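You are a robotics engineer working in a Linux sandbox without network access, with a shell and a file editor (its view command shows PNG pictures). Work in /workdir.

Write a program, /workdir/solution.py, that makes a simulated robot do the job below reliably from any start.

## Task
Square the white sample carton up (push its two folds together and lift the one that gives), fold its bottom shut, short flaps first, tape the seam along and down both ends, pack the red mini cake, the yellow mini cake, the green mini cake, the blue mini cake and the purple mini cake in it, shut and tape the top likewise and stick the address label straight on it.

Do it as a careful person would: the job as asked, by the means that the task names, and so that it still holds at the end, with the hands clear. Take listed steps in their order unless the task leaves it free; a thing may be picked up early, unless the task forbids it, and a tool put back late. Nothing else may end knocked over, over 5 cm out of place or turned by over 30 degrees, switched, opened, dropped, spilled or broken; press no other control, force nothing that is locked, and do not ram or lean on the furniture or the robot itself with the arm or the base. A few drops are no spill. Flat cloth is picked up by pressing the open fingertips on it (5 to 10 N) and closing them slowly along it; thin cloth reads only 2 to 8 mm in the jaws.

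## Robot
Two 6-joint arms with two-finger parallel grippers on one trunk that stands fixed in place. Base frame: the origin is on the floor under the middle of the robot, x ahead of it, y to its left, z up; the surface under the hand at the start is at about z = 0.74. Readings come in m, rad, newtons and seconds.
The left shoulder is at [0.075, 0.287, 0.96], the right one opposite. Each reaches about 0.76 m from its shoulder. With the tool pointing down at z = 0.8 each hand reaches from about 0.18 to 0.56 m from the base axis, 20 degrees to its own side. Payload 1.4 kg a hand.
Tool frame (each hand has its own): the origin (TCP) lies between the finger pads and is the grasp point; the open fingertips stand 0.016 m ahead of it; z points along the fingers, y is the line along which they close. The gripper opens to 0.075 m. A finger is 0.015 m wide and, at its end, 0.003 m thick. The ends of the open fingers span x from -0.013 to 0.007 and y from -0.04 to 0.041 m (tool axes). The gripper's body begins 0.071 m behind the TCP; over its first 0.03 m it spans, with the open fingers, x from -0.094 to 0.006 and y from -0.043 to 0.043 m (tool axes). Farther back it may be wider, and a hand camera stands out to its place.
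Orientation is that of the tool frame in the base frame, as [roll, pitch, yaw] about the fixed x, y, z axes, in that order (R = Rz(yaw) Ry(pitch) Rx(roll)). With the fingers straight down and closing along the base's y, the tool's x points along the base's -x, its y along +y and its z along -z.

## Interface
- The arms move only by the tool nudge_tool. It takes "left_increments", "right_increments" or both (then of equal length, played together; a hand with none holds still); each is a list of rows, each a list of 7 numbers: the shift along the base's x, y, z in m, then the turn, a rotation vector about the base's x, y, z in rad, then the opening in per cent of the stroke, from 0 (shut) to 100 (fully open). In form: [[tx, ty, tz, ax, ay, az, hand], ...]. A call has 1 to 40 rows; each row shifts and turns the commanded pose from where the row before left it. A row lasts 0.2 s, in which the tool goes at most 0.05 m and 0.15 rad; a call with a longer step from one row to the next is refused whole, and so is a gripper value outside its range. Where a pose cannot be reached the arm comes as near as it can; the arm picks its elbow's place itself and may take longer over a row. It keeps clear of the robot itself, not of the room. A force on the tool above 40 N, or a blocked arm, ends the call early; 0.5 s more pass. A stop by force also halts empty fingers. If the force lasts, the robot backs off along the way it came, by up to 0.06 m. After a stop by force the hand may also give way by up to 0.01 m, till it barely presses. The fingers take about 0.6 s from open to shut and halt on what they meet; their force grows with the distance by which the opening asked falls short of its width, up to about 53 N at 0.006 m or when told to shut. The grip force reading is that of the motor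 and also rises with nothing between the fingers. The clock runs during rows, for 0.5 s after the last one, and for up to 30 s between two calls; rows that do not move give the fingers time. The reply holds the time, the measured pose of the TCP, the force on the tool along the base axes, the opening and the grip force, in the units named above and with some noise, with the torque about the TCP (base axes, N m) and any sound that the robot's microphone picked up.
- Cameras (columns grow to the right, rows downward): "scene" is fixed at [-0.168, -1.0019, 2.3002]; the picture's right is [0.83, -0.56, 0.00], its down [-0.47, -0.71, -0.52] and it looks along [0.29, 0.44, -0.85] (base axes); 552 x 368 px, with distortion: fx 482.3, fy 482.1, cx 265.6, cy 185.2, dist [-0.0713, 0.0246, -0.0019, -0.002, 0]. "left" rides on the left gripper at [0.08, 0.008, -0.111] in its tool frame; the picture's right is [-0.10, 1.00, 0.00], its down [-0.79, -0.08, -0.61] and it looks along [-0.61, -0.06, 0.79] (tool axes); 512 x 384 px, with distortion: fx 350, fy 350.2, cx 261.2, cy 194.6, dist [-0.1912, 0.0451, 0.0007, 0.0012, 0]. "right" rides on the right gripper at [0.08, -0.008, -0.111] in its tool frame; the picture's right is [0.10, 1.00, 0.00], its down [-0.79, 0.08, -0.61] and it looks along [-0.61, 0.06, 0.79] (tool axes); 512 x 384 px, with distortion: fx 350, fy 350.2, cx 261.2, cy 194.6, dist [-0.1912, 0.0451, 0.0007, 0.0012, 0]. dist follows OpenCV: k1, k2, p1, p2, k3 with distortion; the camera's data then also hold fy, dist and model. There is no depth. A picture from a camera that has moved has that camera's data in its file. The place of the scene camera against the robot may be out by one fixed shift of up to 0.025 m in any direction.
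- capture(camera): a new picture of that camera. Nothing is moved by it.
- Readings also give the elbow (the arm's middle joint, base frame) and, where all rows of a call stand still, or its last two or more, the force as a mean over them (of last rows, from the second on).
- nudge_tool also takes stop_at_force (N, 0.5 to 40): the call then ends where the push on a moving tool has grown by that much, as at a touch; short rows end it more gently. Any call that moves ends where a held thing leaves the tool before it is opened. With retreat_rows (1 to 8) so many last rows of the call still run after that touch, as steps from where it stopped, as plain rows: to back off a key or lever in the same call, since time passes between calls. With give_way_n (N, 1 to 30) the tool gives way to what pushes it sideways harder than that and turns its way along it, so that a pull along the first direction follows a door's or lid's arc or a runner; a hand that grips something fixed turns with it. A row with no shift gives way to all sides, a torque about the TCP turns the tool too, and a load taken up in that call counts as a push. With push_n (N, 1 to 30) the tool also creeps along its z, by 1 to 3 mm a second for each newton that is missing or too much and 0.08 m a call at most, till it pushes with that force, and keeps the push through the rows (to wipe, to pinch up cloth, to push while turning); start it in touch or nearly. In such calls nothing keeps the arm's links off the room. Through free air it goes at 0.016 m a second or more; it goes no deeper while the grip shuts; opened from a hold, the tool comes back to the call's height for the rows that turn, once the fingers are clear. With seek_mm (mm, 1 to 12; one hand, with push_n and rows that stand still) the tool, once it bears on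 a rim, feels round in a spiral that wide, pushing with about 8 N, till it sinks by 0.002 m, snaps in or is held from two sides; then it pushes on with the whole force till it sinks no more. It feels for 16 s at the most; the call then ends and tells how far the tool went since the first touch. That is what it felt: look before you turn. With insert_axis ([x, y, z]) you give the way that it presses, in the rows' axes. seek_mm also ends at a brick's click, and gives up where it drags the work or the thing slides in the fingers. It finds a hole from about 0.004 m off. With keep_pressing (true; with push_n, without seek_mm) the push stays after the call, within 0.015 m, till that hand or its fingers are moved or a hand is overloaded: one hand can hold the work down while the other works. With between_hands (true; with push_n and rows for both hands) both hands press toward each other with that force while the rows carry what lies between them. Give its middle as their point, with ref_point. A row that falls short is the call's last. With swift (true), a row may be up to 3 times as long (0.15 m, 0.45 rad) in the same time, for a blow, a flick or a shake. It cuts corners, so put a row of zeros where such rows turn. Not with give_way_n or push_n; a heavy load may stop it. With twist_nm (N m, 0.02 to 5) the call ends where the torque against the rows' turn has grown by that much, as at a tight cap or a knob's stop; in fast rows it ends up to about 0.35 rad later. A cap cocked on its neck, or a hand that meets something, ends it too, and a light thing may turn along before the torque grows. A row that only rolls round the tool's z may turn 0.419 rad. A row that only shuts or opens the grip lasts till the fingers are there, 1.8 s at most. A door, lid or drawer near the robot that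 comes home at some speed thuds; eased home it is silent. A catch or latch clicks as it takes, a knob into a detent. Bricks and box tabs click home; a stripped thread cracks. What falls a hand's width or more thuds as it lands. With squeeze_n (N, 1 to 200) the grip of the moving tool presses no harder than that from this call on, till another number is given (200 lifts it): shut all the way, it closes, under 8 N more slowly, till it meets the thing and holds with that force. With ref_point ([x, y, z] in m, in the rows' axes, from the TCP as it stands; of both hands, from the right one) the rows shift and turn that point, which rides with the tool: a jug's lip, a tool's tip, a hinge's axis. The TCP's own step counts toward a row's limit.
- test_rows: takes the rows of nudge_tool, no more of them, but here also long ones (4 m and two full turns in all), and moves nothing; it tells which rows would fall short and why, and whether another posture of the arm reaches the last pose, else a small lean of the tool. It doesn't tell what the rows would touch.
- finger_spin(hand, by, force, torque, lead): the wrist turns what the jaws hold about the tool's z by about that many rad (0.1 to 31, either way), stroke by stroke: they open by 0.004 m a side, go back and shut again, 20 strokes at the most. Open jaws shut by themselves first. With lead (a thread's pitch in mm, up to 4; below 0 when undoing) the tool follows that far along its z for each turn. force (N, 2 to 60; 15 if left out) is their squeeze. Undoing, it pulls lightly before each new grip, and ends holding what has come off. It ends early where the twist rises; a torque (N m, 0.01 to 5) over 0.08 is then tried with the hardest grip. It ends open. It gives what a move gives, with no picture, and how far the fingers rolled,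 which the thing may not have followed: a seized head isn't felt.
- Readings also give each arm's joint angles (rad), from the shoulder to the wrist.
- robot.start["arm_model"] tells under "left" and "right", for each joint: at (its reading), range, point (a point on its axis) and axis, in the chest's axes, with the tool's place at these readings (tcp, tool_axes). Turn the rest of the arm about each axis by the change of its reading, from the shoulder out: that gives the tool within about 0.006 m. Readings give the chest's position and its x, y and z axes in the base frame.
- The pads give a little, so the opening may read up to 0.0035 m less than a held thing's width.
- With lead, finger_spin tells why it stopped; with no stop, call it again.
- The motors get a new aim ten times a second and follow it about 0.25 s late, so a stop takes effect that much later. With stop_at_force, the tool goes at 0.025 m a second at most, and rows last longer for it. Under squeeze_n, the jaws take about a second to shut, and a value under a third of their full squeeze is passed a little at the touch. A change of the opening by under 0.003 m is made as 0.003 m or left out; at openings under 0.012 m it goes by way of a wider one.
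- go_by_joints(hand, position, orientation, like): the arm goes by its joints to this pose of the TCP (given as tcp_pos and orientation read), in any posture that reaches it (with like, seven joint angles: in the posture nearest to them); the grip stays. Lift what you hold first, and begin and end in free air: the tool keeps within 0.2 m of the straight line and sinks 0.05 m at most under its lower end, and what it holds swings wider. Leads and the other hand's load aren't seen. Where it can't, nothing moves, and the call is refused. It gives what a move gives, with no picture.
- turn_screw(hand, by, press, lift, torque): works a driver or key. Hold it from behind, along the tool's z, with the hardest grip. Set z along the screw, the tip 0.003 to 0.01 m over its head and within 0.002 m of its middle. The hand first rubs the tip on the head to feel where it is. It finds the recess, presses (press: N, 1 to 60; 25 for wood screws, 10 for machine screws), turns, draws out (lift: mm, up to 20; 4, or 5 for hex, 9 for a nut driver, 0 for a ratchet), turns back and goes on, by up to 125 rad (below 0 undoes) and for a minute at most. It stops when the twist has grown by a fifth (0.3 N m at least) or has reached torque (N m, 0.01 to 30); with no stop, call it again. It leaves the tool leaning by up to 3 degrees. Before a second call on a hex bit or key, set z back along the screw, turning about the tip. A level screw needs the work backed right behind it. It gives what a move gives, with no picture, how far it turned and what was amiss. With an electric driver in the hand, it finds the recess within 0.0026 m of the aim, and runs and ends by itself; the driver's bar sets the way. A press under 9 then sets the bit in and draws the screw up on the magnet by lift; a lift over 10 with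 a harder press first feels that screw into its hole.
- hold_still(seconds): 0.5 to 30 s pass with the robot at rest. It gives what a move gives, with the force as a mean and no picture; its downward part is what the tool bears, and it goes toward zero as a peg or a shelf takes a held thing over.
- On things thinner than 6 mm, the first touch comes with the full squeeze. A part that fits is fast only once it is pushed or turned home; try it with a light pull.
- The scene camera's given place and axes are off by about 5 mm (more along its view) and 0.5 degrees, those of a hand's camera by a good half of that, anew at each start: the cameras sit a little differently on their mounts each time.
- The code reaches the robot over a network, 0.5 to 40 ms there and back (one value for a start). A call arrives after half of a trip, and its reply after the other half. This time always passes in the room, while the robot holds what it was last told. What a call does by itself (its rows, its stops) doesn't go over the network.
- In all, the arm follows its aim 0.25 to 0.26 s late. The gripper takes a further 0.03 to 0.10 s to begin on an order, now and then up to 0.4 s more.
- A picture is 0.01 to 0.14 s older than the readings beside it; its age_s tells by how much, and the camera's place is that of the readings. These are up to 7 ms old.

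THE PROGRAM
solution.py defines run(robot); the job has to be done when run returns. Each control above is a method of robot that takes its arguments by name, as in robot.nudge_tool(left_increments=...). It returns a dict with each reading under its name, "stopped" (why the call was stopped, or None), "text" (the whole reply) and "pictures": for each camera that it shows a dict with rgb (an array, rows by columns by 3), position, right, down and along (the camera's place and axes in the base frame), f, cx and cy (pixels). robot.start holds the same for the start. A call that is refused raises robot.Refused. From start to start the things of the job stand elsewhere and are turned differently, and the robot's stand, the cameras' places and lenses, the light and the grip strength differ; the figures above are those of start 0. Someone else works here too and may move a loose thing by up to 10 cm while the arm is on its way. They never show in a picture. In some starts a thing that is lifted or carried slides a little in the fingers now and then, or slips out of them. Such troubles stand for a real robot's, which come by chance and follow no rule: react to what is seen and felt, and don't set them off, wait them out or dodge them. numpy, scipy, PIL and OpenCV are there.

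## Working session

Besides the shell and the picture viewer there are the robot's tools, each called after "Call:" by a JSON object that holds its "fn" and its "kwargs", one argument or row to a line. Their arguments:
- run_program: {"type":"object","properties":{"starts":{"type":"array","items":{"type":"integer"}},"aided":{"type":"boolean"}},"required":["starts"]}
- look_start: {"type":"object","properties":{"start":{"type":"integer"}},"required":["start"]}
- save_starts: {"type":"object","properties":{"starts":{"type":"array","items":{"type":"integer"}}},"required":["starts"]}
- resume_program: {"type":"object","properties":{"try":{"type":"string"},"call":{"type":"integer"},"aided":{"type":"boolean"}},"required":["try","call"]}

Start 0 reads:
time: 0.0
left_tcp_pos: [0.2539, 0.096, 1.0197]
left_orientation: [-3.133, -0.003, 3.14]
left_contact_force: [-0.5, 0.4, -0.3]
left_torque: [0.01, 0.0, 0.01]
left_grip_width: 0.0751
left_grip_force: 0.0
left_joint angles: [0.705, 0.166, 0.0, 1.487, 1.485, 1.562, 0.702]
left_elbow: [0.1081, 0.259, 1.22]
right_tcp_pos: [0.3033, -0.1311, 0.9598]
right_orientation: [3.14, -0.013, -3.133]
right_contact_force: [0.5, -0.8, -0.7]
right_torque: [0.0, -0.02, 0.02]
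right_grip_width: 0.0751
right_grip_force: 0.1
right_joint angles: [0.529, 0.244, 0.0, 1.634, 1.272, 1.564, 0.52]
right_elbow: [0.1321, -0.258, 1.216]
chest position: [-0.0001, -0.0, 0.9601]
chest axes: [[1.0, 0.0002, 0.0], [-0.0002, 1.0, 0.0], [0.0, 0.0, 1.0]]
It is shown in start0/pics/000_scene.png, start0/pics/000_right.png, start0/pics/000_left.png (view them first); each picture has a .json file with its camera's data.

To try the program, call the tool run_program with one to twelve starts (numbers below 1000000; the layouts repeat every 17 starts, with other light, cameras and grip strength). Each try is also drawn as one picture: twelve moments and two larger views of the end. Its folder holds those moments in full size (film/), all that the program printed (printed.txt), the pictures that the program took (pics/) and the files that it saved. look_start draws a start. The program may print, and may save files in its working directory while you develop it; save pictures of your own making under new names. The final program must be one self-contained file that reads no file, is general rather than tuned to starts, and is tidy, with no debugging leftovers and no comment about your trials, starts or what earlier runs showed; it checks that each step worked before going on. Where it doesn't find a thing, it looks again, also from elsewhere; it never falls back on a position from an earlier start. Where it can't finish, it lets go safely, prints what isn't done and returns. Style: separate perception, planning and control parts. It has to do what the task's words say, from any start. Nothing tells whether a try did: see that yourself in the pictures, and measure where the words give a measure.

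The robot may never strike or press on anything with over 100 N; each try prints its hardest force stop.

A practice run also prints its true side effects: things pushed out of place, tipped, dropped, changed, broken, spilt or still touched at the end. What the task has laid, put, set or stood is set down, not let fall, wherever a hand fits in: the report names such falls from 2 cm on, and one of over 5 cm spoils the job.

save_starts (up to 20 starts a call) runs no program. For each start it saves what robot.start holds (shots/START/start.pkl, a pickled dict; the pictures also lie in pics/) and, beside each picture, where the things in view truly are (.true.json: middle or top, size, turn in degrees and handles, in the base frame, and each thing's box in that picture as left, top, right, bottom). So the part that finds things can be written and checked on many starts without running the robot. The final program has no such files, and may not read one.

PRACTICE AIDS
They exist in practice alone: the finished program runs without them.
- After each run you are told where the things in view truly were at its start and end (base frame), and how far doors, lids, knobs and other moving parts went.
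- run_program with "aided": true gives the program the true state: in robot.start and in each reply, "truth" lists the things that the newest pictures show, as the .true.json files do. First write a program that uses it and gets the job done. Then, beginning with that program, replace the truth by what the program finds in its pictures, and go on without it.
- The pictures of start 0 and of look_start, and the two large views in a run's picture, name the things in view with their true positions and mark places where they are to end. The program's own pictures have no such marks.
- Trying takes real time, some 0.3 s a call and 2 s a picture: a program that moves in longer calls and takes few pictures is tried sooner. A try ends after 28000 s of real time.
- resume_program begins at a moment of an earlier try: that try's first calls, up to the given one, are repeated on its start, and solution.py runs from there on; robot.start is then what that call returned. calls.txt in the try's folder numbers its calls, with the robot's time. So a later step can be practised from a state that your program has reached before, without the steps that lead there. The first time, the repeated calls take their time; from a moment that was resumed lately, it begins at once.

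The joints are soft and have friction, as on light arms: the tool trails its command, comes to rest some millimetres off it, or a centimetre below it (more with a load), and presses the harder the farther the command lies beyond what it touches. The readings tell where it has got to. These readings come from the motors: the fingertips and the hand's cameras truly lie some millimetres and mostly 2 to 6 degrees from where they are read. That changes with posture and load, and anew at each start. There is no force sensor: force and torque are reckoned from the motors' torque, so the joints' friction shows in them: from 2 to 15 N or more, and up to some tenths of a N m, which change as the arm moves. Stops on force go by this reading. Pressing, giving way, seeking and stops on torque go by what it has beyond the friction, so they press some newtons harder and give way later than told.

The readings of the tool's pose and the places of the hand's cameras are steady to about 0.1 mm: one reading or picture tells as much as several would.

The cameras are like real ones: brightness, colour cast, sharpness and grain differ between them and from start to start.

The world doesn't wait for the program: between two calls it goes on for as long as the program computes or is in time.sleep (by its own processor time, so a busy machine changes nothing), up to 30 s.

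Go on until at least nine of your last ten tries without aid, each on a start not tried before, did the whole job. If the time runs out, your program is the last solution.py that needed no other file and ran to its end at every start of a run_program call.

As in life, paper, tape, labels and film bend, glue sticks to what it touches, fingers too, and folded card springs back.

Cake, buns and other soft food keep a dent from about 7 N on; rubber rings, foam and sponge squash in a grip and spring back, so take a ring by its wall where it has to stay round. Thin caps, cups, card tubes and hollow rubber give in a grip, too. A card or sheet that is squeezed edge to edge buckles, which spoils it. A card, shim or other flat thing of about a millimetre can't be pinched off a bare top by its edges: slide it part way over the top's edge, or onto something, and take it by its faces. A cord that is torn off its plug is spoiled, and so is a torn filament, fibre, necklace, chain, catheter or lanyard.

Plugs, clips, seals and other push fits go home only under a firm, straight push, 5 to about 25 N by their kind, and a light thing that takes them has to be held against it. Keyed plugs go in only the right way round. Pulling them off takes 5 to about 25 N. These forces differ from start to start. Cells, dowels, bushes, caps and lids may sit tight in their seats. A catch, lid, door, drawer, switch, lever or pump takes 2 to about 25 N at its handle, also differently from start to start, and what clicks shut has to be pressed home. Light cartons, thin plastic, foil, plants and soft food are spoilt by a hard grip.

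```bash
cd /workdir; ls -laR . | head -50; cat start0/pics/*.json; nproc; free -g; python3 -c "import numpy, scipy, cv2; print(numpy.__version__, scipy.__version__, cv2.__version__)"
```

```text
.:
total 16
drwxr-xr-x  4 agent agent 4096 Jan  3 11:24 .
drwxr-xr-x 22 root  root  4096 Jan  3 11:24 ..
drwxr-xr-x  2 agent agent 4096 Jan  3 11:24 pics
drwxr-xr-x  3 agent agent 4096 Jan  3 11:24 start0

./pics:
total 8
drwxr-xr-x 2 agent agent 4096 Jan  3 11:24 .
drwxr-xr-x 4 agent agent 4096 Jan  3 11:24 ..

./start0:
total 12
drwxr-xr-x 3 agent agent 4096 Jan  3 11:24 .
drwxr-xr-x 4 agent agent 4096 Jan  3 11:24 ..
drwxr-xr-x 2 agent agent 4096 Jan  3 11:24 pics

./start0/pics:
total 888
drwxr-xr-x 2 agent agent   4096 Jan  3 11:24 .
drwxr-xr-x 3 agent agent   4096 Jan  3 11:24 ..
-rw-r--r-- 1 agent agent    275 Jan  1  1970 000_left.json
-rw-r--r-- 1 agent agent 277180 Jan  1  1970 000_left.png
-rw-r--r-- 1 agent agent    277 Jan  1  1970 000_right.json
-rw-r--r-- 1 agent agent 300858 Jan  1  1970 000_right.png
-rw-r--r-- 1 agent agent    278 Jan  1  1970 000_scene.json
-rw-r--r-- 1 agent agent 304844 Jan  1  1970 000_scene.png
{"position": [0.176, 0.1042, 1.1324], "right": [0.0993, 0.9951, -0.0079], "down": [0.7891, -0.0739, 0.6099], "along": [0.6063, -0.0668, -0.7924], "f": 350.0, "cx": 261.2, "cy": 194.6, "fy": 350.2, "dist": [-0.1912, 0.0451, 0.0007, 0.0012, 0], "model": "radial", "age_s": 0.1}{"position": [0.2256, -0.1396, 1.0714], "right": [-0.1062, 0.9944, 0.0049], "down": [0.7934, 0.0817, 0.6032], "along": [0.5994, 0.0678, -0.7976], "f": 350.0, "cx": 261.2, "cy": 194.6, "fy": 350.2, "dist": [-0.1912, 0.0451, 0.0007, 0.0012, 0], "model": "radial", "age_s": 0.071}{"position": [-0.168, -1.0019, 2.3002], "right": [0.8301, -0.5576, 0.0], "down": [-0.4747, -0.7066, -0.5247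], "along": [0.2926, 0.4356, -0.8513], "f": 482.3, "cx": 265.6, "cy": 185.2, "fy": 482.1, "dist": [-0.0713, 0.0246, -0.0019, -0.002, 0], "model": "radial", "age_s": 0.072}2
               total        used        free      shared  buff/cache   available
Mem:               3           0           3           0           0           3
Swap:              0           0           0
2.3.5 1.16.1 4.12.0
```

View /workdir/start0/pics/000_scene.png

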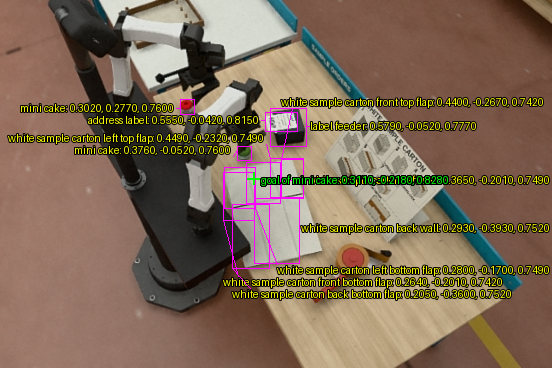

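View /workdir/start0/pics/000_right.png

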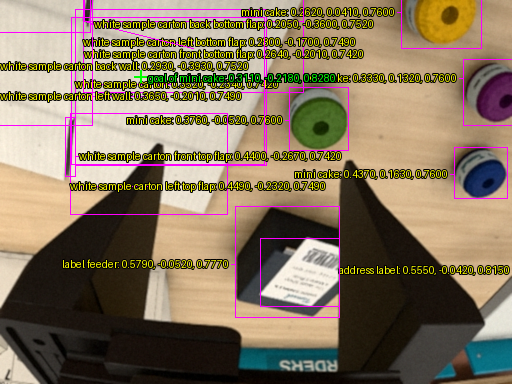

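View /workdir/start0/pics/000_left.png

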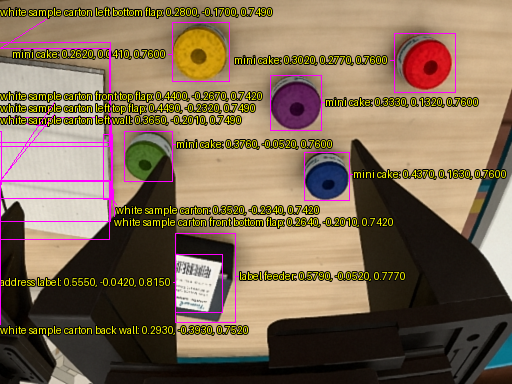

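Call:
{"fn": "save_starts", "kwargs": {
  "starts": [0,1,2,3,4,5,6,7,8,9,10,11,12,13,14,15,16]
}}

```text
shots/0: start.pkl, pics/000_scene.true.json, pics/000_right.true.json, pics/000_left.true.json
shots/1: start.pkl, pics/000_scene.true.json, pics/000_right.true.json, pics/000_left.true.json
shots/2: start.pkl, pics/000_scene.true.json, pics/000_right.true.json, pics/000_left.true.json
shots/3: start.pkl, pics/000_scene.true.json, pics/000_right.true.json, pics/000_left.true.json
shots/4: start.pkl, pics/000_scene.true.json, pics/000_right.true.json, pics/000_left.true.json
shots/5: start.pkl, pics/000_scene.true.json, pics/000_right.true.json, pics/000_left.true.json
shots/6: start.pkl, pics/000_scene.true.json, pics/000_right.true.json, pics/000_left.true.json
shots/7: start.pkl, pics/000_scene.true.json, pics/000_right.true.json, pics/000_left.true.json
shots/8: start.pkl, pics/000_scene.true.json, pics/000_right.true.json, pics/000_left.true.json
shots/9: start.pkl, pics/000_scene.true.json, pics/000_right.true.json, pics/000_left.true.json
shots/10: start.pkl, pics/000_scene.true.json, pics/000_right.true.json, pics/000_left.true.json
shots/11: start.pkl, pics/000_scene.true.json, pics/000_right.true.json, pics/000_left.true.json
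shots/12: start.pkl, pics/000_scene.true.json, pics/000_right.true.json, pics/000_left.true.json
shots/13: start.pkl, pics/000_scene.true.json, pics/000_right.true.json, pics/000_left.true.json
shots/14: start.pkl, pics/000_scene.true.json, pics/000_right.true.json, pics/000_left.true.json
shots/15: start.pkl, pics/000_scene.true.json, pics/000_right.true.json, pics/000_left.true.json
shots/16: start.pkl, pics/000_scene.true.json, pics/000_right.true.json, pics/000_left.true.json
```

Call:
{"fn": "look_start", "kwargs": {
  "start": 1
}}

```text
time: 0.0
left_tcp_pos: [0.3119, 0.5378, 0.9606]
left_orientation: [3.126, -0.002, -3.14]
left_contact_force: [-0.3, -0.6, -0.6]
left_torque: [0.03, 0.01, 0.02]
left_grip_width: 0.0751
left_grip_force: 0.2
left_joint angles: [-0.672, 0.41, 0.0, 1.407, 1.316, 1.583, -0.668]
left_elbow: [0.1578, 0.3781, 1.202]
right_tcp_pos: [0.2574, -0.0867, 1.0045]
right_orientation: [3.136, -0.003, 3.142]
right_contact_force: [0.3, -0.4, 0.8]
right_torque: [0.02, 0.02, 0.05]
right_grip_width: 0.0751
right_grip_force: 0.0
right_joint angles: [0.721, 0.195, 0.0, 1.511, 1.433, 1.566, 0.721]
right_elbow: [0.1141, -0.2529, 1.219]
chest position: [0.0002, -0.0001, 0.9601]
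chest axes: [[1.0, -0.0005, 0.0], [0.0005, 1.0, 0.0], [0.0, 0.0, 1.0]]
pictures: runs/002_start1/pics/000_scene.png, runs/002_start1/pics/000_right.png, runs/002_start1/pics/000_left.png
```

```bash
cd /workdir; ls -R shots/0 runs; cat shots/0/pics/000_scene.true.json; echo; python3 -c "
import pickle
d=pickle.load(open('shots/0/start.pkl','rb'))
for k,v in d.items():
    if k!='pictures': print(k,':',v)
for k,v in d['pictures'].items():
    print(k,{a:(b if a!='rgb' else b.shape) for a,b in v.items()})
"
```

```text
runs:
002_start1

runs/002_start1:
pics

runs/002_start1/pics:
000_left.json
000_left.png
000_right.json
000_right.png
000_scene.json
000_scene.png

shots/0:
pics
start.pkl

shots/0/pics:
000_left.json
000_left.png
000_left.true.json
000_right.json
000_right.png
000_right.true.json
000_scene.json
000_scene.png
000_scene.true.json
{"time_s": 0.0, "things": [{"name": "white sample carton", "centre": [0.352, -0.234, 0.742], "size": [0.24, 0.101, 0.004], "yaw": -110.0, "tilt": 0, "foot_top_z": [0.74, 0.743]}, {"name": "mini cake", "centre": [0.302, 0.277, 0.76], "size": [0.055, 0.055, 0.04], "yaw": -38.0, "tilt": 0, "foot_top_z": [0.74, 0.78], "box": [180, 99, 194, 114]}, {"name": "white sample carton inside", "top": [0.311, -0.218, 0.828], "size": [0.228, 0.158], "yaw": -110.0}, {"name": "mini cake", "centre": [0.262, 0.041, 0.76], "size": [0.055, 0.055, 0.04], "yaw": -45.0, "tilt": 0, "foot_top_z": [0.74, 0.78]}, {"name": "mini cake", "centre": [0.376, -0.052, 0.76], "size": [0.055, 0.055, 0.04], "yaw": 84.0, "tilt": 0, "foot_top_z": [0.74, 0.78], "box": [237, 146, 251, 160]}, {"name": "mini cake", "centre": [0.437, 0.163, 0.76], "size": [0.055, 0.055, 0.04], "yaw": -39.0, "tilt": 0, "foot_top_z": [0.74, 0.78]}, {"name": "mini cake", "centre": [0.333, 0.132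, 0.76], "size": [0.055, 0.055, 0.04], "yaw": -127.0, "tilt": 0, "foot_top_z": [0.74, 0.78]}, {"name": "address label", "centre": [0.555, -0.042, 0.815], "size": [0.076, 0.114, 0.0], "yaw": -113.0, "tilt": 0, "foot_top_z": [0.814, 0.816], "box": [265, 112, 297, 131]}, {"name": "white sample carton left bottom flap", "centre": [0.28, -0.17, 0.749], "handles": [[0.238, -0.183, 0.75]], "moves": "turns", "axis": [-0.35, -0.94, 0.03], "pivot": [0.321, -0.185, 0.749], "now": 0.0, "shut_open": [90.0, 0.0], "box": [224, 167, 255, 208]}, {"name": "white sample carton front bottom flap", "centre": [0.264, -0.201, 0.742], "handles": [[0.245, -0.152, 0.742]], "moves": "turns", "axis": [0.35, 0.94, 0.0], "pivot": [0.305, -0.216, 0.742], "now": 0.0, "shut_open": [90.0, 0.0], "box": [223, 172, 254, 220]}, {"name": "white sample carton left wall", "centre": [0.365, -0.201, 0.749], "moves": "turns", "axis": [-0.94, 0.35, 0.0], "pivot": [0.335, -0.281, 0.75], "now": 2.0, "shut_open": [90.0, 0.0], "box": [246, 162, 280, 203]}, {"name": "white sample carton left top flap", "centre": [0.449, -0.232, 0.749], "handles": [[0.482, -0.244, 0.749]], "moves": "turns", "axis": [0.35, 0.94, -0.03], "pivot": [0.408, -0.217, 0.749], "now": 0.0, "shut_open": [90.0, 0.0], "box": [270, 158, 303, 197]}, {"name": "white sample carton front top flap", "centre": [0.44, -0.267, 0.742], "handles": [[0.473, -0.279, 0.742]], "moves": "turns", "axis": [-0.35, -0.94, 0.0], "pivot": [0.4, -0.251, 0.742], "now": 0.0, "shut_open": [90.0, 0.0], "box": [281, 159, 303, 198]}, {"name": "white sample carton back bottom flap", "centre": [0.205, -0.36, 0.752], "handles": [[0.159, -0.385, 0.752]], "moves": "turns", "axis": [-0.35, -0.94, 0.0], "pivot": [0.246, -0.375, 0.752], "now": 0.0, "shut_open": [90.0, 0.0], "box": [232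, 204, 269, 268]}, {"name": "white sample carton back wall", "centre": [0.293, -0.393, 0.752], "moves": "turns", "axis": [-0.94, 0.35, 0.0], "pivot": [0.251, -0.505, 0.75], "now": 178.0, "shut_open": [90.0, 0.0], "box": [254, 198, 299, 263]}, {"name": "label feeder", "centre": [0.579, -0.052, 0.777], "size": [0.12, 0.118, 0.075], "yaw": -113.0, "tilt": 0, "foot_top_z": [0.74, 0.815], "box": [270, 108, 306, 146]}]}
stopped : None
text : time: 0.0
left_tcp_pos: [0.2539, 0.096, 1.0197]
left_orientation: [-3.133, -0.003, 3.14]
left_contact_force: [-0.5, 0.4, -0.3]
left_torque: [0.01, 0.0, 0.01]
left_grip_width: 0.0751
left_grip_force: 0.0
left_joint angles: [0.705, 0.166, 0.0, 1.487, 1.485, 1.562, 0.702]
left_elbow: [0.1081, 0.259, 1.22]
right_tcp_pos: [0.3033, -0.1311, 0.9598]
right_orientation: [3.14, -0.013, -3.133]
right_contact_force: [0.5, -0.8, -0.7]
right_torque: [0.0, -0.02, 0.02]
right_grip_width: 0.0751
right_grip_force: 0.1
right_joint angles: [0.529, 0.244, 0.0, 1.634, 1.272, 1.564, 0.52]
right_elbow: [0.1321, -0.258, 1.216]
chest position: [-0.0001, -0.0, 0.9601]
chest axes: [[1.0, 0.0002, 0.0], [-0.0002, 1.0, 0.0], [0.0, 0.0, 1.0]]
time : 0.0
left_tcp_pos : [0.2539, 0.096, 1.0197]
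left_orientation : [-3.133, -0.003, 3.14]
left_contact_force : [-0.5, 0.4, -0.3]
left_torque : [0.01, 0.0, 0.01]
left_grip_width : 0.0751
left_grip_force : 0.0
left_joint angles : [0.705, 0.166, 0.0, 1.487, 1.485, 1.562, 0.702]
left_elbow : [0.1081, 0.259, 1.22]
right_tcp_pos : [0.3033, -0.1311, 0.9598]
right_orientation : [3.14, -0.013, -3.133]
right_contact_force : [0.5, -0.8, -0.7]
right_torque : [0.0, -0.02, 0.02]
right_grip_width : 0.0751
right_grip_force : 0.1
right_joint angles : [0.529, 0.244, 0.0, 1.634, 1.272, 1.564, 0.52]
right_elbow : [0.1321, -0.258, 1.216]
chest position : [-0.0001, -0.0, 0.9601]
chest axes : [[1.0, 0.0002, 0.0], [-0.0002, 1.0, 0.0], [0.0, 0.0, 1.0]]
arm_model : {'left': {'at': [0.70441, 0.16581, 0.0, 1.48789, 1.48458, 1.56224, 0.7018], 'range': [[-2.58309, 3.01942], [-1.53589, 2.05949], [0.0, 0.0], [0.03491, 3.05433], [-1.53589, 1.53589], [0.03491, 3.10669], [-2.05949, 2.05949]], 'point': [[0.06, 0.3, -0.0409], [0.0752, 0.287, 0.0], [0.0752, 0.287, 0.0], [0.1084, 0.2588, 0.2604], [0.2983, 0.0975, 0.2999], [0.3286, 0.0717, 0.226], [0.2984, 0.097, 0.1906]], 'axis': [[0.0, 0.0, -1.0], [0.6476, 0.7619, 0.0], [0.0, 0.0, 0.0], [0.6476, 0.7619, 0.0], [0.6476, 0.7619, 0.0], [0.7619, -0.6476, 0.0033], [0.003, 0.0087, 1.0]], 'slides': [False, False, False, False, False, False, False], 'tcp': [0.254, 0.096, 0.0597], 'tool_axes': [[-1.0, 0.0027, 0.003], [0.0026, 1.0, -0.0087], [-0.003, -0.0087, -1.0]]}, 'right': {'at': [0.52849, 0.24417, 0.0, 1.6331, 1.27287, 1.56294, 0.52028], 'range': [[-2.58309, 3.01942], [-1.53589, 2.05949], [0.0, 0.0], [0.03491, 3.05433], [-1.53589, 1.53589], [0.03491, 3.10669], [-2.05949, 2.05949]], 'point': [[0.06, -0.3, -0.0409], [0.0773, -0.2899, 0.0], [0.0773, -0.2899, 0.0], [0.1324, -0.2577, 0.2562], [0.3497, -0.1308, 0.2394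], [0.3833, -0.1112, 0.1651], [0.3488, -0.131, 0.1301]], 'axis': [[0.0, 0.0, 1.0], [-0.5043, 0.8636, 0.0], [0.0, 0.0, 0.0], [-0.5043, 0.8636, 0.0], [-0.5043, 0.8636, 0.0], [-0.8635, -0.5042, 0.0087], [-0.0114, 0.0024, -0.9999]], 'slides': [False, False, False, False, False, False, False], 'tcp': [0.3033, -0.1311, -0.0003], 'tool_axes': [[-0.9999, -0.0081, 0.0114], [-0.0081, 1.0, 0.0025], [-0.0114, 0.0024, -0.9999]]}}
scene {'position': array([-0.168 , -1.0019,  2.3002]), 'right': array([ 0.8301, -0.5576,  0.    ]), 'down': array([-0.4747, -0.7066, -0.5247]), 'along': array([ 0.2926,  0.4356, -0.8513]), 'f': 482.3, 'cx': 265.6, 'cy': 185.2, 'fy': 482.1, 'dist': array([-0.0713,  0.0246, -0.0019, -0.002 ,  0.    ]), 'model': 'radial', 'age_s': 0.072, 'rgb': (368, 552, 3)}
right {'position': array([ 0.2256, -0.1396,  1.0714]), 'right': array([-0.1062,  0.9944,  0.0049]), 'down': array([0.7934, 0.0817, 0.6032]), 'along': array([ 0.5994,  0.0678, -0.7976]), 'f': 350.0, 'cx': 261.2, 'cy': 194.6, 'fy': 350.2, 'dist': array([-0.1912,  0.0451,  0.0007,  0.0012,  0.    ]), 'model': 'radial', 'age_s': 0.071, 'rgb': (384, 512, 3)}
left {'position': array([0.176 , 0.1042, 1.1324]), 'right': array([ 0.0993,  0.9951, -0.0079]), 'down': array([ 0.7891, -0.0739,  0.6099]), 'along': array([ 0.6063, -0.0668, -0.7924]), 'f': 350.0, 'cx': 261.2, 'cy': 194.6, 'fy': 350.2, 'dist': array([-0.1912,  0.0451,  0.0007,  0.0012,  0.    ]), 'model': 'radial', 'age_s': 0.1, 'rgb': (384, 512, 3)}
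```

View /workdir/runs/002_start1/pics/000_scene.png

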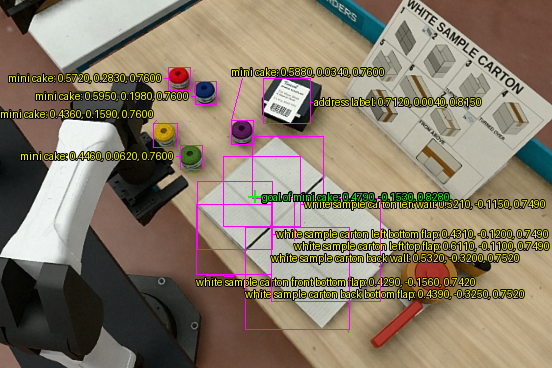

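```bash
cd /workdir; mkdir -p tmp; python3 -c "
import pickle, numpy as np, cv2
ims=[]
for s in range(17):
    d=pickle.load(open(f'shots/{s}/start.pkl','rb'))
    im=d['pictures']['scene']['rgb'][:,:,::-1].copy()
    cv2.putText(im,str(s),(5,25),0,0.8,(0,255,255),2)
    ims.append(im)
    p=d['pictures']['scene']
    print(s,p['position'],p['along'],p['f'],d['left_tcp_pos'],d['right_tcp_pos'],d['chest position'])
ims.append(np.zeros_like(ims[0]))
for k in range(2):
    rows=[np.hstack(ims[k*9+r*3:k*9+r*3+3]) for r in range(3)]
    cv2.imwrite(f'tmp/scenes{k}.png',np.vstack(rows))
"
```

```text
0 [-0.168  -1.0019  2.3002] [ 0.2926  0.4356 -0.8513] 482.3 [0.2539, 0.096, 1.0197] [0.3033, -0.1311, 0.9598] [-0.0001, -0.0, 0.9601]
1 [ 0.2329 -0.4689  1.7071] [ 0.2858  0.3233 -0.9021] 435.6 [0.3119, 0.5378, 0.9606] [0.2574, -0.0867, 1.0045] [0.0002, -0.0001, 0.9601]
2 [ 0.2021 -0.6399  1.5448] [ 0.2788  0.4888 -0.8266] 409.0 [0.2918, 0.1627, 0.9906] [0.31, -0.1227, 0.9601] [0.0001, 0.0003, 0.9601]
3 [ 0.1094 -0.8291  1.3961] [ 0.4049  0.6121 -0.6793] 429.4 [0.2639, 0.0725, 1.0124] [0.3078, -0.1293, 0.9601] [0.0, -0.0001, 0.96]
4 [ 0.1548 -1.1502  1.6601] [ 0.2487  0.7446 -0.6194] 482.3 [0.3573, 0.1726, 0.9616] [0.3525, -0.1763, 0.9602] [-0.0, 0.0, 0.96]
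5 [0.4365 0.5851 1.6371] [ 0.0237 -0.6507 -0.759 ] 482.3 [0.2802, 0.4356, 0.9574] [0.3549, -0.1693, 0.9588] [-0.0, -0.0001, 0.96]
6 [-0.6569 -1.6408  1.9476] [ 0.4849  0.7105 -0.5099] 482.3 [0.2914, 0.1626, 0.9962] [0.2865, -0.4242, 0.9818] [0.0, -0.0, 0.9599]
7 [ 0.2517 -0.7662  1.4642] [ 0.2598  0.6365 -0.7262] 377.2 [0.2625, 0.4591, 1.003] [0.3018, -0.139, 1.0078] [-0.0001, -0.0001, 0.96]
8 [0.0329 0.5283 2.0016] [ 0.2378 -0.4557 -0.8578] 434.3 [0.2971, 0.4064, 0.9565] [0.3234, -0.2249, 0.9855] [-0.0001, -0.0, 0.9601]
9 [-0.0404 -1.2271  1.5609] [ 0.4395  0.7104 -0.5497] 482.3 [0.303, 0.1415, 0.9591] [0.286, -0.1719, 0.9893] [0.0001, 0.0, 0.9601]
10 [ 0.0417 -1.1322  1.6409] [ 0.3239  0.6793 -0.6585] 482.3 [0.2826, 0.4317, 0.9566] [0.3171, -0.2346, 1.0113] [-0.0001, -0.0001, 0.9599]
11 [0.3946 0.5373 1.6978] [ 0.0965 -0.6323 -0.7687] 431.3 [0.2815, 0.4378, 0.9574] [0.2849, -0.172, 1.0149] [-0.0001, -0.0003, 0.9599]
12 [-0.4021 -0.9363  1.5611] [ 0.6262  0.5224 -0.5787] 482.3 [0.2997, 0.3958, 0.9565] [0.2902, -0.2632, 0.993] [-0.0001, 0.0001, 0.9599]
13 [ 0.3659 -0.6276  1.6291] [ 0.1647  0.4781 -0.8627] 377.4 [0.265, 0.4569, 0.9929] [0.3146, -0.1087, 0.9603] [0.0001, 0.0, 0.9598]
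14 [ 0.4283 -0.5706  1.6221] [ 0.1133  0.4931 -0.8626] 361.0 [0.3154, 0.2383, 1.0294] [0.2702, -0.0441, 0.9601] [0.0, -0.0001, 0.9601]
15 [ 0.2498 -0.8036  1.4229] [ 0.1026  0.7035 -0.7032] 388.9 [0.3134, 0.1213, 0.9864] [0.3507, -0.1788, 0.9598] [0.0001, 0.0001, 0.9601]
16 [ 0.3081 -1.1665  1.6442] [ 0.1708  0.7178 -0.675 ] 482.3 [0.3223, 0.0834, 0.9614] [0.2996, -0.2552, 1.0157] [-0.0001, -0.0, 0.9601]
```

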